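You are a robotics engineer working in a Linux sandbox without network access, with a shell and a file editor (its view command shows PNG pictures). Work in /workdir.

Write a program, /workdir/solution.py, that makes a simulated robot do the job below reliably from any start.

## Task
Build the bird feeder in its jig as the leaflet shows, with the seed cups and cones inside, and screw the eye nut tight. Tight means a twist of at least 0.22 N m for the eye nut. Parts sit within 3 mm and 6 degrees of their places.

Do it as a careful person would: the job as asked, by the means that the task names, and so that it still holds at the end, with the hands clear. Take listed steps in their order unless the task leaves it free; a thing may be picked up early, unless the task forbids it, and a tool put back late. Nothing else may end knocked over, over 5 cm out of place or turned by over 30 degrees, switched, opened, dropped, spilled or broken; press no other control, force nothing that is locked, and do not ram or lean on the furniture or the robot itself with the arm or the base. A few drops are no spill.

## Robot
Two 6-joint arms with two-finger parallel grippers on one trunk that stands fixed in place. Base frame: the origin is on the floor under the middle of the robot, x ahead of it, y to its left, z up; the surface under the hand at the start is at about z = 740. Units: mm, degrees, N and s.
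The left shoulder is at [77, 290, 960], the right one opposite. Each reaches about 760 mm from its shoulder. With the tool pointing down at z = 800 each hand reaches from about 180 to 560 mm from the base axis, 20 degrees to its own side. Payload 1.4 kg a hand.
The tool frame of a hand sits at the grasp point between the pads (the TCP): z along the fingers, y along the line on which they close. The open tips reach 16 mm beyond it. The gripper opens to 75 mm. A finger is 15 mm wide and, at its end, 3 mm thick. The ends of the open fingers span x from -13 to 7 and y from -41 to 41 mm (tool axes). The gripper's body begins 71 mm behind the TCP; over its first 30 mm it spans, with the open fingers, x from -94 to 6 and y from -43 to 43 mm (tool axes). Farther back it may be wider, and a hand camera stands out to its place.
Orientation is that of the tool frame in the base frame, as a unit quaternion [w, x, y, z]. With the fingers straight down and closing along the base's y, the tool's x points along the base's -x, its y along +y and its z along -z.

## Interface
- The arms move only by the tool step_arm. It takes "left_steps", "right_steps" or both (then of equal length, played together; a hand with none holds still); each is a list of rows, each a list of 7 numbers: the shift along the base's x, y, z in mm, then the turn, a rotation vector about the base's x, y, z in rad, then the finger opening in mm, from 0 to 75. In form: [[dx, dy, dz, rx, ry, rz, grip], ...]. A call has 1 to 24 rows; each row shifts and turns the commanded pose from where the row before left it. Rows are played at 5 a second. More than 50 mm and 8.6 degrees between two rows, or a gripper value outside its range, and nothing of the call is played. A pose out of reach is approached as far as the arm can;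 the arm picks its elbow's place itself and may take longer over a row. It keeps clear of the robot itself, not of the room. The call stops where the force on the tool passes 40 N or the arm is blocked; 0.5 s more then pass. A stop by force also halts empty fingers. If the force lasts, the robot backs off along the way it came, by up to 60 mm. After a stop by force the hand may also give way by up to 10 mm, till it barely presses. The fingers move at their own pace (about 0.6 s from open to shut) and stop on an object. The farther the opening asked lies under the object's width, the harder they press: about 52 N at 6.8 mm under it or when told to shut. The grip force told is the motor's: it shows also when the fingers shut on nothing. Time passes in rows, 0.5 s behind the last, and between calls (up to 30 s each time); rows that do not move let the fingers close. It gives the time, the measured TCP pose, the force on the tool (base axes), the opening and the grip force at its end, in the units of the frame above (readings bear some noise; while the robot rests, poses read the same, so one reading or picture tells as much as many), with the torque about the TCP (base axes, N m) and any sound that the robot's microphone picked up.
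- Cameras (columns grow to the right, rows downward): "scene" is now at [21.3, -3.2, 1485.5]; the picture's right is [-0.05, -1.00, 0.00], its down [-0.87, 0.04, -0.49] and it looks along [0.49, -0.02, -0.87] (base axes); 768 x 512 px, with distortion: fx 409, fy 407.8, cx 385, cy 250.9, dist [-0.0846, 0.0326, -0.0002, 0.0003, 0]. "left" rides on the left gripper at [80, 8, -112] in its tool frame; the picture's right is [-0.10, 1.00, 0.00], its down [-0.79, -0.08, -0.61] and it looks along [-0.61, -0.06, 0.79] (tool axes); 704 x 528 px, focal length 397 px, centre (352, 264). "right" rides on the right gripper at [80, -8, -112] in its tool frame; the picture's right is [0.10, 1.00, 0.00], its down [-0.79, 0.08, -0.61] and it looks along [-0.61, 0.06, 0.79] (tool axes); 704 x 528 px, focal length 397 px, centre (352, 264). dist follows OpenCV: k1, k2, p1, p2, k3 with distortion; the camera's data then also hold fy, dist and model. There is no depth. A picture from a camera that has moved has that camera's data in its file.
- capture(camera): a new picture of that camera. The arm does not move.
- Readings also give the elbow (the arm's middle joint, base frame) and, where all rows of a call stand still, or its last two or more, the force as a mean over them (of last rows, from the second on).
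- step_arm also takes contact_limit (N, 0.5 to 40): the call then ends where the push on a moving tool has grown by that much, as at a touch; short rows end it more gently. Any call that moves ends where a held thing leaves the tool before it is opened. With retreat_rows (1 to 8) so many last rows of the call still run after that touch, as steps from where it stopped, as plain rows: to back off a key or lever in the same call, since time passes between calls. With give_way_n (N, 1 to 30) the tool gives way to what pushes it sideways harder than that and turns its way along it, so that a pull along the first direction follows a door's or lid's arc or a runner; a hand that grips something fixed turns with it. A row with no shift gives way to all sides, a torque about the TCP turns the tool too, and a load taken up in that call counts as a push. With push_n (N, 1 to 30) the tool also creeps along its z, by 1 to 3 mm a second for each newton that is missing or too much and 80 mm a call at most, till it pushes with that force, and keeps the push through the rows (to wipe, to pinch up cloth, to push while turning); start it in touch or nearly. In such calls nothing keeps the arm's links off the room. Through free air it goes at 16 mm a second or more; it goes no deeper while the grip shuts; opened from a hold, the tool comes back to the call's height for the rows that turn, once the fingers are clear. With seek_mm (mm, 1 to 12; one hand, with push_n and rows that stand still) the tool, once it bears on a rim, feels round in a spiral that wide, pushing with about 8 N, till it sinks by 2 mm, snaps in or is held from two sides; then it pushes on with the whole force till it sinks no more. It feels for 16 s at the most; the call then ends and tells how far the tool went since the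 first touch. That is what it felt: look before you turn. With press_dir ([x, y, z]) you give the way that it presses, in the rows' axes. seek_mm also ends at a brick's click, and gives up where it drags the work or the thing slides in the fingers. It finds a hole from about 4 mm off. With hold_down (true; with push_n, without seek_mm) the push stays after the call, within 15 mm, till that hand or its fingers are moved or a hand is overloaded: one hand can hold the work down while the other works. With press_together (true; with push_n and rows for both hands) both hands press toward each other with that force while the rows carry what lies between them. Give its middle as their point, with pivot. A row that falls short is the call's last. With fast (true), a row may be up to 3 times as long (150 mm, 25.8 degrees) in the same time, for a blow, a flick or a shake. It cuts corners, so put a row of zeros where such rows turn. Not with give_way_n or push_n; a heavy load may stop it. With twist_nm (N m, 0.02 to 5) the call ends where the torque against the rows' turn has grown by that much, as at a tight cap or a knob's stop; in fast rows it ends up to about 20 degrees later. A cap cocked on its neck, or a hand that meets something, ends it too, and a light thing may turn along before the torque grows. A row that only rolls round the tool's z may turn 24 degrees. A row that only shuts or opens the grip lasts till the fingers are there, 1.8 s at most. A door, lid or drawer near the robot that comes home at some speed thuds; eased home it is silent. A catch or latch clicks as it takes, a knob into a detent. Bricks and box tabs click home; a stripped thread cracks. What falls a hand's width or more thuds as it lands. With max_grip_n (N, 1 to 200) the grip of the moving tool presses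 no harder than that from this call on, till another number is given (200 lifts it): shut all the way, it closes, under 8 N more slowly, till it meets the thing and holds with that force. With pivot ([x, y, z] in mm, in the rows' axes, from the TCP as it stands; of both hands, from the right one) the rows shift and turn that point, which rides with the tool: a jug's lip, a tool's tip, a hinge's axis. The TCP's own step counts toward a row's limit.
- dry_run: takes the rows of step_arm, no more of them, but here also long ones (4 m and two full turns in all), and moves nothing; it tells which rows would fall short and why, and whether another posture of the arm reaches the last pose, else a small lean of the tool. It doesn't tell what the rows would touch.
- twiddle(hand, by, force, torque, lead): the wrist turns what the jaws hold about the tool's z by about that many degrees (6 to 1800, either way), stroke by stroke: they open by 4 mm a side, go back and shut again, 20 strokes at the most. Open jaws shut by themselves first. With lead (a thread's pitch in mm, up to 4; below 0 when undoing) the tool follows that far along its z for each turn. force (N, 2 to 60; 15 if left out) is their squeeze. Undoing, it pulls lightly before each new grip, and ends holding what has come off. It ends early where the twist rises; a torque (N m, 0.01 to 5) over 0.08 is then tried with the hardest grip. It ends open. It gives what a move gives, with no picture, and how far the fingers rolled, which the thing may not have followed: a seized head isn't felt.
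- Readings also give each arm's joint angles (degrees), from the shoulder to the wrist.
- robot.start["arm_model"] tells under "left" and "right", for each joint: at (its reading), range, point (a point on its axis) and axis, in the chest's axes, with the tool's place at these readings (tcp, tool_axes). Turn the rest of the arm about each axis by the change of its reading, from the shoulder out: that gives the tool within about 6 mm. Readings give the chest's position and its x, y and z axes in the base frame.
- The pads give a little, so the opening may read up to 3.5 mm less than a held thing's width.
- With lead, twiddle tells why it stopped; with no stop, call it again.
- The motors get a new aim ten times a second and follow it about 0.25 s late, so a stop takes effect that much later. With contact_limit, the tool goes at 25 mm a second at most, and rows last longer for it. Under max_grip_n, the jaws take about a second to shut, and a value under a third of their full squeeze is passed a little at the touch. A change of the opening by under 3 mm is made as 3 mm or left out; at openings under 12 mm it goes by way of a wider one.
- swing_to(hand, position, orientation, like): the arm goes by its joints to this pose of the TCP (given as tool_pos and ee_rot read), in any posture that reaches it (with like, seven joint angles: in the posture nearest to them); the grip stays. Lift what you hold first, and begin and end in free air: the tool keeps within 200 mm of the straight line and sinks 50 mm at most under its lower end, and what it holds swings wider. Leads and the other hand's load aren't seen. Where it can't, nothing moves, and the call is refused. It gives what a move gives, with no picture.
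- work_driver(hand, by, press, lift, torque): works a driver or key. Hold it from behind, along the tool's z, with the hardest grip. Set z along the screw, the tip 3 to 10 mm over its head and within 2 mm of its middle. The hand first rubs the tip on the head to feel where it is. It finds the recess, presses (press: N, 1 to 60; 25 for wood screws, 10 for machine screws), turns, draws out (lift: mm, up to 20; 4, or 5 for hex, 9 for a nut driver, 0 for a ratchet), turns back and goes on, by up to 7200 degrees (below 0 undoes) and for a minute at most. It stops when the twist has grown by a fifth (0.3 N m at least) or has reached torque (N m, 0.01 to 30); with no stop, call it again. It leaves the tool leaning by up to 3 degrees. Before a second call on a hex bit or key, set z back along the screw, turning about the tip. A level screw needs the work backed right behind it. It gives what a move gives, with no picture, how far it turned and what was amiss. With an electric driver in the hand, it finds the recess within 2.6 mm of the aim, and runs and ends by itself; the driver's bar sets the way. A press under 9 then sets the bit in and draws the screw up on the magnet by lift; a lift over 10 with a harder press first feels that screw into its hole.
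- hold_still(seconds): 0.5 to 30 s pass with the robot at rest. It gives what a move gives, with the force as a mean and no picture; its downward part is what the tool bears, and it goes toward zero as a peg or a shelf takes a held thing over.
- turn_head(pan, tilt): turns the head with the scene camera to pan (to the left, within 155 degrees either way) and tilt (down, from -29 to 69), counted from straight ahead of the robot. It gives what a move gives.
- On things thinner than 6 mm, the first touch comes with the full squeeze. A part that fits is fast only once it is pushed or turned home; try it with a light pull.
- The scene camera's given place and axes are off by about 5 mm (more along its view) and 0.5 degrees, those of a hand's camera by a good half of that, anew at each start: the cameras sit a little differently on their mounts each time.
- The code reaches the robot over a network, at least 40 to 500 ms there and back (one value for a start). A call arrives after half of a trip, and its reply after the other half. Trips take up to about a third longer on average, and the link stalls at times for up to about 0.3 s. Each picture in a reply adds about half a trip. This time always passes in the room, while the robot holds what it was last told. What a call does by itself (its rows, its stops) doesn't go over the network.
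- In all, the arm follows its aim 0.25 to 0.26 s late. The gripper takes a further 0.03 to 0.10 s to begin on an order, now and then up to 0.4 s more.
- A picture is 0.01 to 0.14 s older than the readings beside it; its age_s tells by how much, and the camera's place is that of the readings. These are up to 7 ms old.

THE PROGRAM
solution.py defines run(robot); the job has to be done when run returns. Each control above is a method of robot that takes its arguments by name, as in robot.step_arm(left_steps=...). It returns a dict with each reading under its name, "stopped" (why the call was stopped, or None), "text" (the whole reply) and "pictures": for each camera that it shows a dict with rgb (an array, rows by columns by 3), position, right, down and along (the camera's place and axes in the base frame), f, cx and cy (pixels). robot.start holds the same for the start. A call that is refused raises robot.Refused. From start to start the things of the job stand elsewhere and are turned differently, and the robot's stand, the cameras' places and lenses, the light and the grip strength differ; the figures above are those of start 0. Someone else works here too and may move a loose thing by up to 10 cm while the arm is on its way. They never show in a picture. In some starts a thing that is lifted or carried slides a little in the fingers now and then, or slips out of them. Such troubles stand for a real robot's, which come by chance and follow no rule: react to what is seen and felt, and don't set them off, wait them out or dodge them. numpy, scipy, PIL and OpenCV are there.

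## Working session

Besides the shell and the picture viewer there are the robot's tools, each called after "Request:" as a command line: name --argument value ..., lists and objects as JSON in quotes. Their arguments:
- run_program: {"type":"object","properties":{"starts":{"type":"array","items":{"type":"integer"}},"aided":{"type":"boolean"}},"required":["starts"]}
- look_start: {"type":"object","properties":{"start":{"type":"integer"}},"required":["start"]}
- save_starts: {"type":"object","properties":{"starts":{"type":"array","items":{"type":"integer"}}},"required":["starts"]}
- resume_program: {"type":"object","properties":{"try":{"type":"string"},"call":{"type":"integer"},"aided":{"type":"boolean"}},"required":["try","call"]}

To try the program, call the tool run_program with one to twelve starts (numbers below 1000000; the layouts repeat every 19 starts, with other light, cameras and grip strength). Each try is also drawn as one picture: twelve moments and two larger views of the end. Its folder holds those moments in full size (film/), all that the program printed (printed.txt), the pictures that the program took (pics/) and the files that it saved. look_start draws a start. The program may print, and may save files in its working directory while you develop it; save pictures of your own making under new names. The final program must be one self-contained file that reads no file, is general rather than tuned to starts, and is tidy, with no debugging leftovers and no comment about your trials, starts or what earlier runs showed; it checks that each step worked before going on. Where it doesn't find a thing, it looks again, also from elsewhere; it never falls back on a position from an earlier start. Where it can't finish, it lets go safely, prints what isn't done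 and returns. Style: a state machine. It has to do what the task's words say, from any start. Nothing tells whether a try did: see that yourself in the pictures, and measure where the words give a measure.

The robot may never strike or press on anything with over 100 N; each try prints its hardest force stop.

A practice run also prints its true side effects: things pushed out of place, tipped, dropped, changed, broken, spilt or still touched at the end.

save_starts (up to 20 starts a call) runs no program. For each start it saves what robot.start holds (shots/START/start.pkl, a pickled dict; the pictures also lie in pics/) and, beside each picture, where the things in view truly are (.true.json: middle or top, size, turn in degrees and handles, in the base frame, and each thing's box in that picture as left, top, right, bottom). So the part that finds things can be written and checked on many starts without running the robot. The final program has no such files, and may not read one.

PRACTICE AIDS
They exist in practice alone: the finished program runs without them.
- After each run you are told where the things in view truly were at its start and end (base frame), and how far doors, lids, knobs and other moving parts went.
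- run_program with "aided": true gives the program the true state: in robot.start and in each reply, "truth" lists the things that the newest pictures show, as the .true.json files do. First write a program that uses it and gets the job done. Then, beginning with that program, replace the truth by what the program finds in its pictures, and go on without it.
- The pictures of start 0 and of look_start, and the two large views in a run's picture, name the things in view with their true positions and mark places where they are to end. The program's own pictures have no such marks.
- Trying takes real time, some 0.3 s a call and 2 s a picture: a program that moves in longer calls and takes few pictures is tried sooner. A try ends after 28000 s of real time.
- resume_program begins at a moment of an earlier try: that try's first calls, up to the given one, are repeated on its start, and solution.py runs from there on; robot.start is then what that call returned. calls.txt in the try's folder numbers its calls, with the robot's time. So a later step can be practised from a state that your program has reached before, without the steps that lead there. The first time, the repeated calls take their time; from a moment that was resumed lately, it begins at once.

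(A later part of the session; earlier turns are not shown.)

```bash
cd /workdir; cat src/e_drive.py src/f_vision.py
```

```text
# ---------------------------------------------------------------- driving the arms

DEAD_BAND = np.array([0.14, 0.27, 0.32, 0.58, 0.52, 0.52])
STIFFNESS = np.array([6, 7.5, 7, 0.25, 0.2, 0.17])
QUIVER = DEAD_BAND * np.array([[1, 1, -1, 1, 1, 1], [-1, 1, -1, 1, -1, -1], [-1, -1, 1, -1, -1, -1], [1, -1, 1, -1, 1, 1]])


class Trouble(Exception):
    """A move could not be made, or did not end as it should."""


def nominal_mount(hand):
    """The hand's camera in the tool frame."""
    place = np.array([80.0, -8.0 * SIDE[hand], -112.0])
    along = unit(np.array([0, 0, -9.0]) - place)
    right = unit(np.cross(along, Z))
    return frame(place, np.array([right, np.cross(along, right), along]).T)


class Arm:
    """One arm: its readings, and a Kalman filter for how far it truly stands from them.

    The filter holds the joints' offsets, their drift with posture, a shift of the arm's base and a twist of the tool.
    """

    DRIFT = np.array([0.12, 0.15, 0.2, 0.3, 0.3, 0.25])

    def __init__(self, hand, reply):
        self.hand, self.mount = hand, nominal_mount(hand)
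        self.state = np.zeros(21)
        self.cov = np.diag(np.r_[1, 1, 1.2, 2.2, 2.5, 2.2, self.DRIFT, 8, 8, 1, 1, 1, 1, np.radians([0.3] * 3)] ** 2)
        self.q = self.aim = joints_for(hand, read_pose(reply, hand))
        self.told_mount = inverse(read_pose(reply, hand)) @ picture_pose(reply["pictures"][hand])
        self.grip = 75.0
        self.read(reply)

    def read(self, reply):
        self.width = reply[self.hand + "_grip_width"]
        self.force, self.moment = np.array(reply[self.hand + "_wrist_force"]), np.array(reply[self.hand + "_moment"])
        self.stands_at(read_pose(reply, self.hand))

    def stands_at(self, reading):
        q = joints_for(self.hand, reading)
        kept = np.exp(-(abs(q - self.q).clip(0, 1) * 0.2 + np.linalg.norm(q - self.q) / 60))
        fade = np.r_[np.ones(6), kept, np.ones(9)]
        self.state *= fade
        self.cov *= np.outer(fade, fade)
        self.cov[6:12, 6:12] += np.diag((1 - kept ** 2) * self.DRIFT ** 2)
        self.q = q

    @property
    def offsets(self):
        return self.state[:6] + self.state[6:12]

    def pose_at(self, q):
        return moved(tool_pose(self.hand, q + self.offsets), self.state[12:15]) @ nudged(np.eye(4), self.state[15:])

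    @property
    def pose(self):
        return self.pose_at(self.q)

    def joints(self, poses):
        """The readings at which the tool truly has these poses."""
        bare = shift(*-self.state[12:15]) @ poses @ inverse(nudged(np.eye(4), self.state[15:]))
        return joints_for(self.hand, bare) - self.offsets

    def strain(self, point, force):
        """How far the joints' aims must lie beyond them for this force (N) to act at the point."""
        rows = lever(point - self.pose[:3, 3]) @ jacobian(self.hand, self.q)
        return force @ rows[:3] * 0.18 / np.pi / STIFFNESS

    def camera(self):
        """The camera's pose, its covariance, and how it depends on the filter's state."""
        tool, joints = self.pose, jacobian(self.hand, self.q + self.offsets)
        camera = tool @ self.mount
        rows = lever(camera[:3, 3] - tool[:3, 3]) @ np.hstack([joints, joints, np.eye(6, 3), np.kron(np.eye(2), tool[:3, :3])])
        return camera, rows @ self.cov @ rows.T + spread(0.12, 0.03), rows

    def learn(self, pose, cov):
        """Takes in where a picture has shown the camera to be."""
        camera, before, rows = self.camera()
        gain = self.cov @ rows.T @ np.linalg.inv(before)
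        self.state += gain @ twist_between(camera, pose)
        self.cov -= gain @ (before - cov) @ gain.T


class Drive:
    """Sends the arms along paths of joint angles, and makes up for what the joints' friction holds back."""

    def __init__(self, robot):
        self.robot = robot
        self.arms = [Arm(hand, robot.start) for hand in HANDS]

    def other(self, arm):
        return self.arms[1 - self.arms.index(arm)]

    def step(self, arm, twists, **options):
        rows = [[*map(float, twist), float(arm.grip)] for twist in twists]
        reply = self.robot.step_arm(**{arm.hand + "_steps": rows}, **options)
        for each in self.arms:
            each.read(reply)
        return reply

    def play(self, arm, aims, **options):
        """Gives the joints these aims, one a row."""
        aims = [within_limits(arm.hand, q) for q in aims]
        commands = [tool_pose(arm.hand, q) for q in (arm.aim, *aims)]
        twists = []
        for twist in map(twist_between, commands, commands[1:]):
            count = int(max(np.linalg.norm(twist[:3]) / 49, np.degrees(np.linalg.norm(twist[3:])) / 8.5)) + 1
            twists += [twist / count] * count
        for first in range(0, len(twists), 24):
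            reply = self.step(arm, twists[first:first + 24], **options)
            if reply["stopped"] or "out of reach" in reply["text"]:
                arm.aim = arm.q
                raise Trouble(reply["stopped"] or "a pose was out of reach")
        arm.aim = aims[-1]

    def follow(self, arm, path, **options):
        """Plays a path of postures through free air, leading each joint by its dead band."""
        postures = np.vstack([arm.q, *path, path[-1]])
        leads = [arm.aim - arm.q]
        for change in np.diff(postures, axis=0):
            leads.append(np.where(abs(change) > 0.02, np.sign(change) * DEAD_BAND, leads[-1].clip(-DEAD_BAND, DEAD_BAND)))
        self.play(arm, (postures + leads)[1:], **options)

    def sweep(self, arm, postures, pace=38.0):
        """Goes through the postures, on straight lines of the joints, with a gentle start and end."""
        corners = np.vstack([arm.q, *postures])
        fine = np.vstack([np.linspace(a, b, 40)[1:] for a, b in zip(corners, corners[1:])])
        tools = [tool_pose(arm.hand, q) for q in np.vstack([arm.q, fine])]
        spent = np.cumsum([max(mm / pace, degrees / 6.5, 1e-6) for mm, degrees in map(gap, tools, tools[1:])])
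        count = int(spent[-1]) + 4
        speed = np.minimum(np.minimum(np.arange(1, count + 1), np.arange(count, 0, -1)) / 3, 1)
        times = np.cumsum(speed) / speed.sum() * spent[-1]
        self.follow(arm, np.array([np.interp(times, np.r_[0, spent], np.r_[first, column])
                                   for first, column in zip(arm.q, fine.T)]).T)

    def line(self, arm, *goals, pace=5.0, **options):
        """Moves the tool through the goals on straight lines, by at most pace mm a row."""
        poses = []
        for start, goal in zip((arm.pose, *goals), goals):
            twist, (mm, degrees) = twist_between(start, goal), gap(start, goal)
            count = int(max(mm, 2 * degrees) / pace) + 1
            poses += [nudged(start, twist * (k + 1) / count) for k in range(count)]
        self.follow(arm, arm.joints(np.array(poses)), **options)

    def glide(self, arm, goal, rows=2, strain=0.0, **options):
        """Moves the aims to the goal while they quiver less and less, so that friction holds no joint back."""
        end = arm.joints(goal) + strain
        sizes = np.r_[np.linspace(1.5, 1.2, rows + 2), 1.1, 1.0, 0.9, 0.8, 0.7, 0.5, 0, 0]
        shares = np.minimum(np.arange(1, len(sizes) + 1) / rows, 1)[:, None]
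        self.play(arm, arm.aim + shares * (end - arm.aim) + sizes[:, None] * np.resize(QUIVER, (len(sizes), 6)), **options)

    def settle(self, arm, goal, rows=2):
        """Glides to a goal in free air, after which the joints stand at their aims."""
        self.glide(arm, goal, rows)
        arm.aim = (arm.q + arm.aim) / 2

    def relax(self, arm):
        self.play(arm, [arm.q] * 2)

    def set_grip(self, arm, opening, **options):
        arm.grip = float(np.clip(opening, 0, 75))
        self.step(arm, np.zeros((1, 6)), **options)

# ---------------------------------------------------------------- seeing

@dataclass(eq=False)
class Body:
    """A rigid thing: its shape, its pose, the covariance of that pose, and whether its edges are looked for."""
    shape: Shape
    pose: np.ndarray
    cov: np.ndarray = None
    traced: bool = True


class View:
    """One picture, as from a pinhole camera whose pose is x right, y down, z along."""

    BINS = 8

    def __init__(self, picture):
        self.focal = np.array([picture["f"], picture.get("fy", picture["f"])], float)
        self.middle = np.array([picture["cx"], picture["cy"]], float)
        image = np.ascontiguousarray(picture["rgb"]).astype(np.float32)
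        if "dist" in picture:
            matrix = np.array([[self.focal[0], 0, self.middle[0]], [0, self.focal[1], self.middle[1]], [0, 0, 1]])
            image = cv2.undistort(image, matrix, np.array(picture["dist"], float))
        self.rgb = image
        self.size = np.array(image.shape[1::-1])
        self.pose = self.told = picture_pose(picture)
        self.cov = None
        self.channels = cv2.GaussianBlur(image @ np.float32([[0.33, 0.9, -0.45], [0.34, -0.9, -0.45], [0.33, 0, 0.9]]),
                                         (0, 0), 0.7)
        self._maps = {}

    def project(self, points):
        local = (points - self.pose[:3, 3]) @ self.pose[:3, :3]
        return local[..., :2] / np.maximum(local[..., 2:], 1e-3) * self.focal + self.middle

    def rays(self, pixels):
        flat = (np.atleast_2d(pixels) - self.middle) / self.focal
        return unit(np.c_[flat, np.ones(len(flat))] @ self.pose[:3, :3].T)

    def on_plane(self, pixels, height):
        rays = self.rays(pixels)
        return self.pose[:3, 3] + rays * ((height - self.pose[2, 3]) / rays[:, 2:])

    def inside(self, pixels, margin=4):
        return ((pixels > margin) & (pixels < self.size - margin)).all(-1)

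    def pixel_motion(self, points):
        """How the points' pixels move as the points move: n x 2 x 3."""
        local = (points - self.pose[:3, 3]) @ self.pose[:3, :3]
        axes = self.pose[:3, :3].T
        return (axes[None, :2] - (local[:, :2] / local[:, 2:])[:, :, None] * axes[2]) \
            * (self.focal[None, :, None] / local[:, 2, None, None])

    def sample(self, image, pixels):
        if not pixels.size:
            return np.zeros((*pixels.shape[:-1], image.shape[2]), np.float32)
        flat = pixels.reshape(-1, pixels.shape[-2], 2).astype(np.float32) if pixels.ndim > 2 \
            else pixels[:, None].astype(np.float32)
        return cv2.remap(image, flat, None, cv2.INTER_LINEAR, borderMode=cv2.BORDER_REPLICATE) \
            .reshape(*pixels.shape[:-1], -1)

    def edge_map(self, blur):
        """For each edge direction, how much edge lies near each pixel (0 to 255), less what is common there."""
        if not self._maps:
            smooth = cv2.GaussianBlur(self.channels, (0, 0), 0.7)
            gx, gy = cv2.Sobel(smooth, cv2.CV_32F, 1, 0, scale=0.125), cv2.Sobel(smooth, cv2.CV_32F, 0, 1, scale=0.125)
            ones = np.ones(3, np.float32)
            xx, yy, xy = (gx * gx) @ ones, (gy * gy) @ ones, (gx * gy) @ ones
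            contrast = np.sqrt(xx + yy) / (smooth[..., 0] + 25)
            contrast = np.maximum(contrast - 0.8 * cv2.GaussianBlur(np.minimum(contrast, 0.04), (0, 0), 3), 0)
            strength = contrast / (contrast + 0.02)
            angle = np.arctan2(2 * xy, xx - yy)
            self._maps[0] = [np.uint8(255 * strength * np.maximum(np.cos(angle - 2 * np.pi * k / self.BINS), 0) ** 3)
                             for k in range(self.BINS)]
        if blur not in self._maps:
            self._maps[blur] = np.array([cv2.GaussianBlur(layer, (0, 0), blur) for layer in self._maps[0]])
        return self._maps[blur]

    def edge_scores(self, points, bins, blur):
        """For each set of edge points, how much edge of their directions lies there."""
        return self.edge_at(self.project(points), bins, blur).mean(-1)

    def edge_at(self, pixels, bins, blur):
        column, row = ((pixels[..., k] + 0.5).astype(int).clip(0, self.size[k] - 1) for k in (0, 1))
        return self.edge_map(blur)[bins, row, column] * np.float32(blur ** 0.5 / 255)


def in_sight(eye, points, bodies):
    """Which of the points none of the bodies hides from the eye."""
    depth = np.linalg.norm(points - eye, axis=1)
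    rays, seen = (points - eye) / depth[:, None], np.ones(len(points), bool)
    for body in bodies:
        near = rays_near(eye, rays, apply(body.pose, body.shape.centre), body.shape.radius)
        near = near[seen[near]]
        if len(near):
            axes = body.pose[:3, :3]
            seen[near] = body.shape.cast((eye - body.pose[:3, 3]) @ axes, rays[near] @ axes) > depth[near] - 0.2
    return seen


def shown_edges(view, bodies, traced, pitch):
    """The edge points of the traced bodies that the view should show, some pitch pixels apart: place, tangent, owner."""
    eye, columns = view.pose[:3, 3], [np.zeros((0, 10))]
    for index, body in enumerate(bodies):
        if body.traced if traced is None else body in traced:
            place, tangent, out, first, second, smooth, length, rank = body.shape.outline
            sight = place - (eye - body.pose[:3, 3]) @ body.pose[:3, :3]
            seen = length * np.linalg.norm(np.cross(tangent, sight), axis=1) * view.focal[0] / (sight ** 2).sum(1)
            keep = (rank * pitch < seen) & (~smooth | ((first * sight).sum(1) * (second * sight).sum(1) < 0))
            keep &= view.inside(view.project(apply(body.pose, place)))
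            columns.append(np.c_[place[keep], tangent[keep], np.full(keep.sum(), index),
                                 apply(body.pose, place[keep] + 0.3 * out[keep])])
    table = np.vstack(columns)
    table = table[in_sight(eye, table[:, 7:], bodies)]
    return table[:, :3], table[:, 3:6], table[:, 6].astype(int)


class Trace:
    """The model edges that a view should show, as points in their bodies' frames."""

    def __init__(self, view, bodies, traced=None, pitch=4.0, edges=None):
        self.view, self.bodies = view, bodies
        self.place, self.tangent, self.owner = edges or shown_edges(view, bodies, traced, pitch)
        self.update()

    def update(self):
        poses = np.array([body.pose for body in self.bodies])[self.owner]
        self.points = np.einsum("nij,nj->ni", poses[:, :3, :3], self.place) + poses[:, :3, 3]
        self.pixels = self.view.project(self.points)
        self.motion = self.view.pixel_motion(self.points)
        self.along = unit(np.einsum("nij,njk,nk->ni", self.motion, poses[:, :3, :3], self.tangent))
        self.across = self.along[:, ::-1] * (-1, 1)

    def of(self, bodies):
        return np.isin(self.owner, [i for i, body in enumerate(self.bodies) if body in bodies])

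    def bins(self):
        return (np.arctan2(self.across[:, 1], self.across[:, 0]) / np.pi * View.BINS).round().astype(int) % View.BINS

    def jacobian(self, origin):
        """Pixel motion for a twist of the points about the origin: n x 2 x 6."""
        return np.concatenate([self.motion, np.cross((self.points - origin)[:, None], self.motion)], axis=2)

    def measure(self, reach):
        """Finds the picture's edges across each model edge: their offsets and how clear they are."""
        steps = np.arange(-reach - 2, reach + 3)
        grid = self.pixels[:, None] + steps[:, None] * self.across[:, None]
        profile = sum(self.view.sample(self.view.channels, grid + k * self.along[:, None]) for k in (-1.5, 0, 1.5)) / 3
        slope = np.linalg.norm(profile[:, 2:] - profile[:, :-2], axis=2) / 2
        before, here, after = slope[:, :-2], slope[:, 1:-1], slope[:, 2:]
        contrast = np.maximum(here - 0.6, 0) / (profile[:, 2:-2, 0] + 25)
        self.clarity = np.where((here >= before) & (here > after), contrast ** 2 / (contrast ** 2 + 0.018 ** 2), 0)
        self.offsets = steps[2:-2] + 0.5 * (after - before) / np.maximum(2 * here - before - after, 1e-6)
        self.anchor, self.normal = self.pixels.copy(), self.across.copy()
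        return self

    def match(self, width):
        """For each point, the offset to the likeliest edge and the weight that it deserves."""
        offsets = self.offsets - ((self.pixels - self.anchor) * self.normal).sum(1)[:, None]
        likely = self.clarity * np.exp(-0.5 * (offsets / width) ** 2)
        rows, best = np.arange(len(offsets)), likely.argmax(1)
        return offsets[rows, best], likely[rows, best] ** 2 / (likely.sum(1) + 0.05)

    def support(self, bodies=None):
        """How well the picture's edges bear the model out (0 to 1), and over how many points."""
        chosen = np.ones(len(self.owner), bool) if bodies is None else self.of(bodies)
        if not chosen.any():
            return 0.0, 0
        return self.match(1.0)[1][chosen].mean(), int(chosen.sum())


def search(traces, movers, origin, cov, count=1500):
    """The twist about the origin, drawn from cov, that lays the movers' edges best on those of the pictures."""
    root = np.linalg.cholesky(cov + 1e-12 * np.eye(6))
    sets = []
    for trace in traces:
        chosen = np.flatnonzero(trace.of(movers))
        if len(chosen) > 5:
            chosen = chosen[np.linspace(0, len(chosen) - 1, min(len(chosen), 260)).astype(int)]
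            sets.append((trace.view, trace.pixels[chosen].astype(np.float32),
                         (trace.jacobian(origin)[chosen] @ root).reshape(-1, 6).astype(np.float32), trace.bins()[chosen]))
    if not sets:
        return np.zeros(6)
    stacked = np.vstack([motion for _, _, motion, _ in sets])
    values, vectors = np.linalg.eigh(2 * stacked.T @ stacked / len(stacked))
    draws = np.vstack([np.zeros(6), 1.2 * RNG.standard_normal((count, 6))])
    widest = np.sqrt(values[-1])
    for blur in [b for b in (8, 4) if widest > 1.5 * b] + [2, 2, 1, 1]:
        score = -0.002 * (draws ** 2).sum(1)
        for view, pixels, motion, bins in sets:
            tried = pixels + (draws.astype(np.float32) @ motion.T).reshape(len(draws), -1, 2)
            score += view.edge_at(tried, bins, blur).sum(1) * 2 / len(stacked)
        best = draws[np.argsort(-score)[:count // 40]]
        step = 1 / np.sqrt(values / (0.5 * blur) ** 2 + 4)
        draws = np.vstack([best, np.repeat(best, 20, 0) + (RNG.standard_normal((20 * len(best), 6)) * step) @ vectors.T])
    return root @ best[0]


def adjust(traces, free, widths=(3, 2, 1.4, 1, 0.8, 0.8), ties=(), priors=None):
    """Moves the free views and bodies till the edges agree; returns the covariance of each.

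    A tie (a, b, pose of b in a, covariance) holds two of them together.
    """
    slots = {item: slice(6 * k, 6 * k + 6) for k, item in enumerate(free)}
    priors = priors or {item: item.pose for item in free}
    for trace in traces:
        trace.update()
    traces = [trace for trace in traces if len(trace.owner)]
    for trace in traces:
        trace.measure(int(2.5 * widths[0]) + 1)
    for width in widths:
        information, pull = 1e-9 * np.eye(6 * len(free)), np.zeros(6 * len(free))
        for item, slot in slots.items():
            if item.cov is not None:
                weight = np.linalg.inv(item.cov)
                information[slot, slot] += weight
                pull[slot] += weight @ twist_between(item.pose, priors[item])
        for a, b, relative, cov in ties:
            rows = np.zeros((6, len(pull)))
            rows[:, slots[b]] = np.eye(6)
            if a in slots:
                rows[:, slots[a]] = -lever(b.pose[:3, 3] - a.pose[:3, 3])
            weighted = rows.T @ np.linalg.inv(cov)
            information += weighted @ rows
            pull += weighted @ twist_between(b.pose, a.pose @ relative)
        for trace in traces:
            offset, weight = trace.match(width)
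            rows, across = np.zeros((len(offset), len(pull))), np.einsum("ni,nij->nj", trace.normal, trace.motion)
            for item, slot in slots.items():
                chosen, sign = (slice(None), -1) if item is trace.view else (trace.of([item]), 1)
                rows[chosen, slot] = sign * np.c_[across[chosen], np.cross(trace.points[chosen] - item.pose[:3, 3], across[chosen])]
            weighted = rows.T * (weight / width ** 2)
            information += weighted @ rows
            pull += weighted @ offset
        cov = np.linalg.inv(information)
        step = cov @ pull
        for item, slot in slots.items():
            item.pose = nudged(item.pose, step[slot])
        for trace in traces:
            trace.update()
    return {item: cov[slot, slot] for item, slot in slots.items()}
```

```bash
cd /workdir; cat src/g_find.py
```

```text
# ---------------------------------------------------------------- finding loose parts

@dataclass(eq=False)
class Part(Body):
    """A part of the kit.

    It is free after the travel against the way; it has a seat once it is in, and a holder while it is carried.
    """
    kind: Kind = None
    travel: float = 0.0
    way: tuple = (0, 0, -1)
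    seat: Seat = None
    holder: Arm = None
    in_hand: np.ndarray = None
    play: np.ndarray = None
    width: float = 0.0


def likeness(features, tones):
    return np.max([np.exp(-0.5 * (((features - np.float32(mean)) / np.float32(size)) ** 2).sum(-1)) for mean, size in tones], axis=0)


def tone_features(view):
    logs = np.log(cv2.GaussianBlur(view.rgb, (0, 0), 0.8) + 8)
    light = logs.mean(2)
    busy = cv2.GaussianBlur(abs(light - cv2.GaussianBlur(light, (0, 0), 2)), (0, 0), 2)
    return np.dstack([logs[..., 0] - logs[..., 1], logs[..., 1] - logs[..., 2], busy])


class Scan:
    """What a located picture shows besides the bodies that are known."""

    def __init__(self, view, tint):
        self.view, self.bodies, self.maps = view, [], {}
        self.features = tone_features(view) - tint
        self.plain = likeness(self.features, BACKGROUND)
        angles = 2 * np.pi * np.arange(View.BINS) / View.BINS
        self.lines = np.einsum("khw,kc->hwc", view.edge_map(0.5), np.float32([np.cos(angles), np.sin(angles)]).T / 360)
        self.depth = np.full(view.size[::-1], np.inf, np.float32)
        self.free = np.ones(view.size[::-1], np.float32)

    def copy(self, parts):
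        """The same scan with these parts known too."""
        twin = copy.copy(self)
        twin.lines, twin.free = self.lines.copy(), self.free.copy()
        twin.explain([Body(part.shape, part.pose) for part in parts])
        return twin

    def explain(self, bodies):
        """Takes these bodies' edges and colours out of what is to be searched."""
        view, eye = self.view, self.view.pose[:3, 3]
        self.bodies, self.maps = self.bodies + bodies, {}
        columns, rows = np.meshgrid(*[np.arange(1.5, size, 4) for size in view.size])
        rays, depth = view.rays(np.c_[columns.ravel(), rows.ravel()]), np.full(columns.size, np.inf, np.float32)
        for body in bodies:
            if body.shape is not MAT:
                near, axes = rays_near(eye, rays, apply(body.pose, body.shape.centre), body.shape.radius), body.pose[:3, :3]
                depth[near] = np.minimum(depth[near], body.shape.cast((eye - body.pose[:3, 3]) @ axes, rays[near] @ axes))
        depth = cv2.resize(depth.reshape(columns.shape), view.size, interpolation=cv2.INTER_NEAREST)
        self.depth = np.minimum(self.depth, depth)
        self.free[cv2.dilate(np.isfinite(depth).astype(np.uint8), np.ones((5, 5))) > 0] = 0
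        known = np.zeros(view.size[::-1], np.uint8)
        column, row = Trace(view, self.bodies, [body for body in bodies if body.traced], 1).pixels.round().astype(int).T
        known[row, column] = 1
        self.lines[cv2.dilate(known, np.ones((5, 5))) > 0] = 0

    def sharpness(self, points):
        """In how many pixels a square millimetre shows at each of the points."""
        pixels, depth = self.view.project(points), np.linalg.norm(points - self.view.pose[:3, 3], axis=1)
        column, row = pixels.astype(int).clip(0, self.view.size - 1).T
        return self.view.inside(pixels, 15) * (depth < self.depth[row, column] + 4) * (self.view.focal[0] / depth) ** 2

    def layers(self, kind, blur):
        """For each pixel: the edge direction (doubled), how well the colour suits the kind, and the free depth."""
        if (kind, blur) not in self.maps:
            colour = np.log((likeness(self.features, kind.tones) + 0.1) / (0.7 * self.plain + 0.16)) / 2
            colour = np.minimum(colour, self.free)
            self.maps[kind, blur] = cv2.copyMakeBorder(
                np.dstack([cv2.GaussianBlur(self.lines, (0, 0), blur) * blur ** 0.7, cv2.GaussianBlur(colour, (0, 0), blur),
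                           self.depth])[2:-2, 2:-2], 2, 2, 2, 2, cv2.BORDER_CONSTANT, value=0).astype(np.float32)
        return self.maps[kind, blur]

    def read(self, layers, points):
        """The layers' values at these points (n x 3 x m, in the camera's frame), and whether the points can be seen."""
        view = self.view
        flat = points[:, :2] / np.maximum(points[:, 2:], 1)
        column, row = ((flat[:, k] * float(view.focal[k]) + float(view.middle[k]) + 0.5).clip(0, view.size[k] - 1).astype(np.int32)
                       for k in (0, 1))
        values = layers.reshape(-1, 4)[row * int(view.size[0]) + column]
        return values, (points ** 2).sum(1) < (values[..., 3] + 4) ** 2, flat

    def score(self, kind, poses, blur):
        """How strongly the picture speaks for a part of this kind at each of the poses; blur is in mm."""
        place, direction, first, second, smooth, inner = kind.template
        local = (inverse(self.view.pose) @ poses).astype(np.float32)
        axes, origin = local[:, :3, :3], local[:, :3, 3:]
        scale = self.view.focal[0] / max(self.view.pose[2, 3] - TABLE_HEIGHT, 150) / 1.15
        layers = self.layers(kind, max(round(blur * scale), 1))
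        values, seen, _ = self.read(layers, axes @ inner.T.astype(np.float32) + origin)
        scores = (values[..., 2] * seen).mean(1)
        rows = np.flatnonzero(seen.any(1))
        axes, origin = axes[rows], origin[rows]
        eye = -(origin.transpose(0, 2, 1) @ axes)[:, 0]
        facing = [(eye @ normal.T - (place * normal).sum(1)) / np.linalg.norm(eye, axis=1, keepdims=True) for normal in (first, second)]
        shown = np.where(smooth, abs(facing[0] + facing[1]) < 0.55, np.where(facing[0] * facing[1] < 0, 1, 0.4 * (facing[0] > 0)))
        values, seen, flat = self.read(layers, axes @ place.T + origin)
        heading = axes @ direction.T
        dx, dy = (heading[:, k] - flat[:, k] * heading[:, 2] for k in (0, 1))
        length = np.sqrt(dx * dx + dy * dy) + 1e-6
        agreement = (values[..., 0] * (dx * dx - dy * dy) + values[..., 1] * 2 * dx * dy) / length * np.where(smooth, 1, -1)
        scores[rows] += 1.5 * (shown * seen * (agreement - 0.12 * length)).sum(1) / (shown * length).sum(1)
        return scores * min(scale, 1.0) ** 0.5


class Floor:
    """The heights of the table and of what is known to lie on it."""

    def __init__(self, kit, bodies):
        self.corner = kit[:2, 3] - (320, 800)
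        cells = self.corner + 4 * np.stack(np.meshgrid(range(200), range(400), indexing="ij"), -1)
        on_mat = MAT.distance(apply(inverse(kit), np.c_[cells.reshape(-1, 2), np.full(80000, kit[2, 3] + MAT_TOP - 1)])) < 0
        self.heights = np.where(on_mat, MAT_TOP, TABLE_TOP).reshape(200, 400) + kit[2, 3]
        for body in bodies:
            points = apply(body.pose, body.shape.skin)
            np.maximum.at(self.heights, self.cells(points), points[:, 2])

    def cells(self, points):
        return tuple(((points[..., k] - self.corner[k]) / 4).round().astype(int).clip(0, size - 1) for k, size in enumerate((200, 400)))

    def settle(self, kind, rest, places, headings):
        """The poses in which a part comes to rest on what lies under it."""
        poses = np.tile(np.eye(4), (len(places), 1, 1))
        poses[:, :3, :3] = Rotation.from_rotvec(np.outer(headings, Z)).as_matrix()
        poses[:, :2, 3] = places[:, :2]
        lying = rest @ shift(*-kind.shape.centre)
        skin = apply(lying, kind.shape.skin)
        under = skin[skin[:, 2] < skin[:, 2].min() + 3]
        under = under[np.linspace(0, len(under) - 1, 40).astype(int)]
        heights = self.heights[self.cells(under @ poses[:, :3, :3].transpose(0, 2, 1) + poses[:, None, :3, 3])] - under[:, 2]
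        slopes = np.linspace(-0.2, 0.2, 17) if kind.long else np.zeros(1)
        lifts = (heights[:, None] - slopes[:, None] * under[:, 0]).max(2) + 4 * abs(slopes)
        poses[:, 2, 3] = lifts.min(1) - 4 * abs(slopes[lifts.argmin(1)])
        poses[:, :3, :3] = poses[:, :3, :3] @ Rotation.from_rotvec(np.outer(-slopes[lifts.argmin(1)], Y)).as_matrix()
        return poses @ lying

    def free_places(self, kind, rests, kit):
        """Poses in which a part can be laid on the mat well away from all else, each with a cost."""
        level = self.heights - kit[2, 3] - MAT_TOP
        to_things, to_edge = (4 * cv2.distanceTransform(np.uint8(free), cv2.DIST_L2, 5) for free in (level < 1, level > -1))
        grid = apply(kit, np.array(list(itertools.product(range(-175, 140, 15), range(-390, 400, 15), [0]))))
        found = []
        for rank, rest in enumerate(rests):
            lying = rest @ shift(*-kind.shape.centre)
            skin = apply(lying, kind.shape.skin)
            rim = skin[ConvexHull(skin[:, :2]).vertices]
            rim = np.vstack([rim[::len(rim) // 12 + 1] * share for share in (1, 0.75, 0.5, 0.25)])
            for heading in (0,) if kind.round and not rank else range(0, 360, 30):
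                cells = self.cells(grid[:, None] + apply(turn(Z, heading), rim))
                spare = np.minimum(to_things[cells].min(1), 8 * to_edge[cells].min(1))
                costs = np.where(spare > 18, 8 * np.exp(-spare / 30) + 3 * (rank > 0), np.inf)
                while costs.min() < np.inf:
                    x, y, _ = grid[costs.argmin()]
                    found.append((costs.min(), shift(x, y, kit[2, 3] + MAT_TOP - skin[:, 2].min()) @ turn(Z, heading) @ lying))
                    costs[np.linalg.norm(grid[:, :2] - (x, y), axis=1) < (40 if kind.round and not rank else 150)] = np.inf
        return found


def resting_doubt(kind, pose):
    """The covariance of a part's pose when it was found lying there."""
    long = kind.long
    axis = np.outer(pose[:3, 0], pose[:3, 0]) * long
    cov = np.diag(np.r_[3, 3, 1.5 + 2 * long, np.radians([2, 2, 10 - 7 * long])] ** 2)
    cov[3:, 3:] += axis * np.radians(9) ** 2
    return cov


def guesses(scans, floor, kind, rest, places):
    """The likeliest poses for a part that lies in this way with its middle near one of the places, each with its score."""
    middles = np.c_[places[:, :2], floor.heights[floor.cells(places)] + np.ptp(apply(rest, kind.shape.skin)[:, 2]) / 2]
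    appeal = np.zeros(len(places))
    for scan in scans:
        values, seen, _ = scan.read(scan.layers(kind, 3), apply(inverse(scan.view.pose), middles).T[None])
        appeal += (seen * values[..., 2])[0]
    spots = middles[np.argsort(-appeal - 0.25 * RNG.gumbel(size=len(appeal)))[:500]]
    spots = np.repeat(spots, 8 if kind.long else 4, 0)
    headings = RNG.uniform(0, 2 * np.pi, len(spots))
    for blur in (5, 4, 3, 2, 1.5, 1.5):
        poses = floor.settle(kind, rest, spots, headings)
        scores = sum(scan.score(kind, poses, blur) for scan in scans)
        order, best = np.argsort(-scores), []
        while len(order) and len(best) < 20:
            near = np.linalg.norm(spots[order, :2] - spots[order[0], :2], axis=1) < 0.6 * kind.shape.radius + 8
            best += list(np.resize(order[near][:4], 4))
            order = order[~near]
        draws = RNG.standard_normal((25 * len(best), 4)) * (np.arange(25 * len(best))[:, None] % 25 > 0)
        spots, headings = np.repeat(spots[best], 25, 0), np.repeat(headings[best], 25)
        spots[:, :2] += blur * (0.7 * draws[:, :2] + 0.03 * kind.shape.radius * draws[:, 3:] * np.c_[np.cos(headings), np.sin(headings)])
        headings += draws[:, 2] * blur / kind.shape.radius * RNG.choice((1, 1, 5), len(spots))
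    return [(scores[k], poses[k]) for k in best[::4]]


def fitted(scans, kind, pose):
    """A guess brought onto the pictures' edges: how strongly they speak for it, and the part."""
    part = Part(kind.shape, pose, resting_doubt(kind, pose), False, kind)
    for widths in ((2.5, 1.8, 1.3), (1.3, 1, 1)):
        traces = [Trace(scan.view, [*scan.bodies, part], [part], 2) for scan in scans]
        cov = adjust(traces, [part], widths, priors={part: pose})[part]
    part.cov = cov + spread(1, 1.5)
    shares, counts = np.array([trace.support() for trace in traces]).T
    scores = [scan.score(kind, part.pose[None], 1.2)[0] for scan in scans]
    return sum(scores) + 2 * (shares - 0.35) @ counts / max(counts.max(), 1), part


def seeds_on_top(scans, pose):
    """Whether the top of a cup at this pose looks more like seeds than its bottom does."""
    disc, evidence = SPHERE * (10, 10, 0), 0
    for scan, (height, sign) in itertools.product(scans, ((37, 1), (0, -1))):
        points, eye = apply(pose @ shift(z=height), disc), scan.view.pose[:3, 3]
        pixels, sight = scan.view.project(points), eye - points[0]
        yellow = scan.view.sample(scan.features, pixels)[:, 1] - np.mean([mean[1] for mean, _ in PAPER])
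        seen = in_sight(eye, points, scan.bodies) & scan.view.inside(pixels)
        evidence += sign * max(sign * sight @ pose[:3, 2], 0) / (sight @ sight) * (seen * yellow.clip(-0.1, 0.1)).mean()
    return evidence >= 0


def edge_fits(scans, floor, kind, centre, rest, headings):
    """The poses near this centre in which a part's exact edges fit best, the best first."""
    options = []
    for heading in headings:
        pose = floor.settle(kind, rest, centre[None], np.array([heading]))[0]
        body, middle = Body(kind.shape, pose, resting_doubt(kind, pose)), apply(pose, kind.shape.centre)
        traces = [Trace(scan.view, [*scan.bodies, body], [body], 2) for scan in scans]
        twist = search(traces, [body], middle, lever(middle - pose[:3, 3]) @ body.cov @ lever(middle - pose[:3, 3]).T + spread((4, 4, 1), 0), 400)
        body.pose = nudged(pose, lever(pose[:3, 3] - middle) @ twist)
        adjust(traces, [body], (2, 1.4, 1, 1))
        shares, counts = np.array([trace.support() for trace in traces]).T
        options.append((shares @ counts / max(counts.sum(), 1), body.pose))
    return [pose for _, pose in sorted(options, key=lambda option: -option[0])]


def odd_roll(part):
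    """How unusually a long part lies, from 0 (flat on a face) to 1 (upside down)."""
    up = np.abs(part.pose[2, 1:3])
    return 1.0 if part.pose[2, 2] < -0.7 and part.kind is not SLAT else up.min()


def refound(scans, lost):
    """The score and the part that the pictures show best near where one was last known to be."""
    body = Body(lost.shape, lost.pose)
    traces = [Trace(scan.view, [*scan.bodies, body], [body], 2) for scan in scans]
    score, part = fitted(scans, lost.kind, nudged(lost.pose, search(traces, [body], lost.pose[:3, 3], spread(5, 5))))
    part.travel, part.way = lost.travel, lost.way
    return score, part


def best_guess(scans, floor, kind, places, lost):
    """The score and the part of this kind that the pictures show best, near the places or near one that was lost."""
    found = sorted((guess for rest in kind.rests for guess in guesses(scans, floor, kind, rest, places)), key=lambda guess: -guess[0])
    fits = sorted((fitted(scans, kind, pose) for _, pose in found[:16 if kind is NUT else 6]), key=lambda fit: -fit[0])
    centres = np.array([apply(part.pose, kind.shape.centre) for _, part in fits])
    if kind is NUT:
        apart = [centre for k, centre in enumerate(centres) if (np.linalg.norm(centres[:k] - centre, axis=1) > 12).all()]
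        fits += [fitted(scans, kind, pose) for centre in apart[:4] for rest in kind.rests
                 for pose in edge_fits(scans, floor, kind, centre, rest, np.radians(range(0, 360, 24)))[:3]]
    elif kind.long:
        heading = np.arctan2(*fits[0][1].pose[1::-1, 0])
        fits += [fitted(scans, kind, pose) for rest in kind.rests for pose in edge_fits(scans, floor, kind, centres[0], rest, [heading] * 3)]
    score, part = max(fits, key=lambda fit: fit[0] * (1 - 0.25 * kind.long * odd_roll(fit[1])))
    score, part = max([(score, part)] + [refound(scans, each) for each in lost if each.kind is kind], key=lambda fit: fit[0])
    for scan in scans:
        scan.maps.clear()
    if kind is CUP and part.pose[2, 2] < 0.7 and not seeds_on_top(scans, part.pose):
        part.pose = part.pose @ shift(z=36) @ turn(X, 180)
    return score, part
```

```bash
cd /workdir; cat src/g_world.py
```

```text
# ---------------------------------------------------------------- what is known of the table

SEEN = 0.4


def turned_cov(pose, cov):
    axes = np.kron(np.eye(2), pose[:3, :3])
    return axes @ cov @ axes.T


class World:
    """The jig, the parts and the robot's surroundings, kept up to date by looking."""

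    def __init__(self, robot, drive):
        self.robot, self.drive = robot, drive
        self.stand = Body(ROBOT_STAND, np.eye(4), traced=False)
        self.kit, self.fixtures, self.solids, self.parts, self.margin = None, [], [self.stand], [], 3.0
        self.missing, self.lost, self.tints, self.views = list(LOOSE), [], {}, {}

    def set_kit(self, kit):
        self.kit = kit
        self.fixtures = [Body(BASE, kit), Body(JIG_AND_RACKS, kit)]
        self.solids = [Body(MAT, kit), self.stand, Body(TABLE, kit, traced=False), Body(LEAFLET, kit, traced=False)]
        self.parts = [Part(kind.shape, kit @ pose, spread(0.5, 0.3), kind=kind, travel=travel) for kind, pose, travel in RACKED]

    def capture(self, camera):
        return View(self.robot.capture(camera=camera)["pictures"][camera])

    def refresh(self):
        """Brings up to date what goes with the arms."""
        self.stand.pose = shift(*np.mean([arm.state[12:15] for arm in self.drive.arms], axis=0))
        for part in self.parts:
            if part.holder:
                part.pose = part.holder.pose @ part.in_hand

    def bodies(self):
        """All that shows in a picture or hides something in it."""
        self.refresh()
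        grippers = [Body(gripper(round(arm.width), False), arm.pose, traced=False) for arm in self.drive.arms]
        return self.fixtures + self.solids[:2] + self.parts + grippers

    def room(self, arm=None, without=(), coming=()):
        """What the arm must keep clear of; with no arm named, all but the arms. Parts that lie about get a margin."""
        self.refresh()
        other = arm and self.drive.other(arm)
        parts = [part for part in self.parts if part not in without and part.holder in (None, other)]
        solids = [Body(ROUND_STAND, solid.pose) if solid is self.stand else solid for solid in self.solids]
        extra = [apply(part.pose, part.shape.skin + self.margin * RNG.permutation(np.resize(SPHERE, part.shape.skin.shape)))
                 for part in parts if part in self.strays()]
        if other:
            extra += [points for pose in (other.pose, *coming) for points in arm_skin(other, pose, other.width)]
        return Room(self.fixtures + parts, solids, extra)

    def floor(self, without=(), besides=()):
        return Floor(self.kit, self.fixtures + [part for part in self.parts if not part.holder and part not in without] + list(besides))

    def find_kit(self, view):
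        """Finds the jig and its racks in the scene camera's picture; returns whether it did."""
        height = TABLE_HEIGHT - TABLE_TOP
        self.set_kit(shift(450, 0, height))
        trace = Trace(view, self.fixtures + self.solids[:1] + self.parts, pitch=8)
        points = apply(inverse(self.kit), trace.points[::len(trace.points) // 300 + 1])
        bins = trace.bins()[::len(trace.points) // 300 + 1]
        places = np.array(list(itertools.product(range(280, 640, 7), range(-260, 260, 7), [height])), np.float32)
        guesses = []
        for yaw in range(-15, 16, 3):
            scores = view.edge_scores(places[:, None] + apply(turn(Z, yaw), points).astype(np.float32), bins, 2)
            guesses.append((scores.max(), shift(*places[scores.argmax()]) @ turn(Z, yaw)))
        self.set_kit(max(guesses, key=lambda guess: guess[0])[1])
        view.cov = spread(8, 1.5)
        bodies = self.fixtures + self.solids[:1] + self.parts
        support, _ = self.locate(view, bodies).support()
        kit = view.told @ inverse(view.pose) @ self.kit
        sight = kit[:3, 3] - view.told[:3, 3]
        kit = shift(*view.told[:3, 3] + sight * (height - view.told[2, 3]) / sight[2]) @ turn(Z, np.degrees(np.arctan2(kit[1, 0], kit[0, 0])))
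        view.pose = kit @ inverse(self.kit) @ view.pose
        self.set_kit(kit)
        return support > 0.2

    @staticmethod
    def locate(view, bodies, traced=None):
        """Moves the view till the picture fits the bodies."""
        priors, trace = {view: view.pose}, Trace(view, bodies, traced)
        view.pose = nudged(view.pose, -search([trace], bodies, view.pose[:3, 3], view.cov))
        adjust([Trace(view, bodies, traced)], [view], priors=priors)
        trace = Trace(view, bodies, traced)
        adjust([trace], [view], (1.4, 1, 0.8), priors=priors)
        return trace

    def scan(self, view, camera):
        """Makes a located picture ready to be searched; the mat tells the camera's colour cast."""
        bodies = self.bodies()
        points = apply(self.kit, np.array(list(itertools.product(range(-180, 140, 20), range(-400, 400, 20), [MAT_TOP + 0.5]))))
        points = points[in_sight(view.pose[:3, 3], points, bodies) & view.inside(view.project(points))]
        if len(points) > 40 or camera not in self.tints:
            self.tints[camera] = np.median(view.sample(tone_features(view), view.project(points)), 0) * np.float32((1, 1, 0))
        scan = Scan(view, self.tints[camera])
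        scan.explain([Body(body.shape, body.pose, traced=body.traced) for body in bodies + self.solids[3:] if body not in self.loose()])
        return scan

    def loose(self):
        return [part for part in self.parts if not part.seat and not part.holder]

    def strays(self):
        """The loose parts that are not in their racks."""
        return [part for part in self.loose() if not part.traced]

    def lose(self, part):
        part.holder = None
        self.parts.remove(part)
        self.missing.append(part.kind)
        self.lost.append(part)

    def confirm(self, scans):
        """Drops the loose parts that the scans don't show where they were."""
        for part in self.loose():
            views = [Trace(scan.view, scan.bodies + self.loose(), [part], 2).measure(3).support() for scan in scans]
            if max([share for share, count in views if count > 25], default=1) < 0.45:
                self.lose(part)

    def take_stock(self, scans, places, enough=1.5):
        """Looks for the missing parts near the places; returns the best guess that was too weak, if any."""
        scans, found = [scan.copy(self.loose()) for scan in scans], {}
        while self.missing:
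            floor = self.floor()
            found = {kind: found.get(kind) or best_guess(scans, floor, kind, places, self.lost) for kind in self.missing}
            score, part = found.pop(max(found, key=lambda kind: found[kind][0]))
            if score < enough:
                return part if score > 0.4 * enough else None
            self.missing.remove(part.kind)
            self.parts.append(part)
            for scan in scans:
                scan.explain([Body(part.shape, part.pose)])
            found = {kind: (score, other) for kind, (score, other) in found.items()
                     if part.shape.distance(apply(inverse(part.pose) @ other.pose, other.shape.skin)).min() > 5}
        self.lost = []
        return None

    def calibrate_mount(self, arm):
        """Finds how the hand's camera sits, from its view of the fingers at several openings."""
        views = []
        for opening in (75, 40, AJAR):
            self.drive.set_grip(arm, opening)
            views.append((self.capture(arm.hand), arm.width))
        arm.mount = fit_mount(views, nominal_mount(arm.hand))

    def look(self, arms, part=None):
        """Takes a picture with each of these hands' cameras, and corrects from them the arms and the part.

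        Returns whether the pictures bear the part out.
        """
        views = {arm: self.capture(arm.hand) for arm in arms}
        for arm, view in views.items():
            arm.stands_at(view.told @ inverse(arm.told_mount))
        bodies, priors, ties, adrift = self.bodies(), {}, [], []
        landmarks = [body for body in bodies if body.traced and body is not part]
        for arm, view in views.items():
            view.pose, view.cov, _ = arm.camera()
            priors[view] = view.pose
            trace = Trace(view, bodies, landmarks)
            if len(trace.owner) > 60:
                view.pose = nudged(view.pose, -search([trace], landmarks, view.pose[:3, 3], 1.5 * view.cov, 600))
                adjust([Trace(view, bodies, landmarks)], [view], (2, 1.4, 1), priors=priors)
            else:
                adrift.append(view)
        focus = [part] if part else []
        if part:
            expected = part.pose
            main = views[part.holder or arms[0]]
            if part.holder:
                part.pose = main.pose @ inverse(part.holder.mount) @ part.in_hand
                part.cov = turned_cov(part.holder.pose, part.play)
            elif main in adrift:
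                carry = lever(part.pose[:3, 3] - main.pose[:3, 3])
                part.cov = part.cov + carry @ main.cov @ carry.T
            priors[part] = self.match(part, [view for view in views.values() if view is main or view not in adrift], bodies)
            if part.holder:
                ties.append((main, part, inverse(main.pose) @ priors[part], part.cov))
                part.cov = None
            for view in set(adrift) - {main}:
                view.pose = nudged(view.pose, -search([Trace(view, bodies, focus, 2)], focus, view.pose[:3, 3], 3 * view.cov))
        for widths in ((2, 1.4, 1), (1.2, 1, 0.8, 0.8)):
            traces = [Trace(view, bodies, traced, pitch) for view in views.values() for traced, pitch in ((landmarks, 4), (focus, 2))]
            covs = adjust(traces, [*views.values(), *focus], widths, ties, priors)
        for arm, view in views.items():
            arm.learn(view.pose, covs[view])
        self.views = views
        if part:
            part.cov = covs[part] + spread(0.5, 0.5)
            self.support = borne_out(traces, part)
            if self.support < SEEN:
                part.pose = expected
                return False
            if part.kind.round:
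                part.pose = unspun(part.pose, expected)
            if part.holder:
                part.in_hand = part.holder.mount @ inverse(main.pose) @ part.pose
        return True

    @staticmethod
    def match(part, views, bodies):
        """Brings the part onto its edges, searching more widely if they are not where it should be.

        Returns the pose from which it is then expected not to stray.
        """
        expected, doubt, fits = part.pose, part.cov, []
        for widening in (1, 3, 6):
            part.pose, part.cov = expected, doubt * widening ** 2
            part.pose = nudged(expected, search([Trace(view, bodies, [part], 2) for view in views], [part], expected[:3, 3], part.cov))
            traces = [Trace(view, bodies, [part], 2) for view in views]
            adjust(traces, [part], (2, 1.4, 1, 1), priors={part: expected})
            fits.append((borne_out(traces, part) - 0.02 * widening, part.pose, expected if widening == 1 else part.pose))
            if fits[-1][0] > 0.62:
                break
        _, part.pose, expected = max(fits, key=lambda fit: fit[0])
        part.cov = doubt
        return expected


def borne_out(traces, part):
    shares, counts = np.array([trace.support([part]) for trace in traces]).T
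    return shares @ counts / max(counts.sum(), 20)


def finger_edges(opening):
    """Points on those edges of the fingers that the hand's own camera sees."""
    z, back, front, inner, outer = np.array(FINGER).T
    lines = [(a, b, int(1.2 * (a[2] - b[2])) + 1) for x, y in ((front, outer), (back, inner))
             for a, b in itertools.pairwise(np.c_[x, y + opening / 2, z])]
    lines.append((*[np.array([front[0], opening / 2 + y, z[0]]) for y in (0.7, 2.0)], 9))
    place = np.vstack([np.linspace(a, b, count, endpoint=False) for a, b, count in lines])
    tangent = np.vstack([np.tile(unit(b - a), (count, 1)) for a, b, count in lines])
    return *[np.vstack([points, points * (1, -1, 1)]) for points in (place, tangent)], np.zeros(2 * len(place), int)


def fit_mount(views, mount):
    """The camera's pose in the tool frame that fits these pairs of view and opening."""
    tool, traces, fits = Body(None, np.eye(4), spread(2.8, 0.07)), [], []
    for view, opening in views:
        view.pose = mount
        traces.append(Trace(view, [tool], edges=finger_edges(opening)))
    for start in [search(traces, [tool], np.zeros(3), 1.5 * tool.cov) for _ in range(4)]:
        tool.pose = nudged(np.eye(4), start)
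        for widths in ((3, 2, 1.4, 1), (1.4, 1, 1, 0.8, 0.8)):
            adjust(traces, [tool], widths, priors={tool: np.eye(4)})
        fits.append((sum(trace.support()[0] for trace in traces), tool.pose))
    return inverse(max(fits, key=lambda fit: fit[0])[1]) @ mount
```

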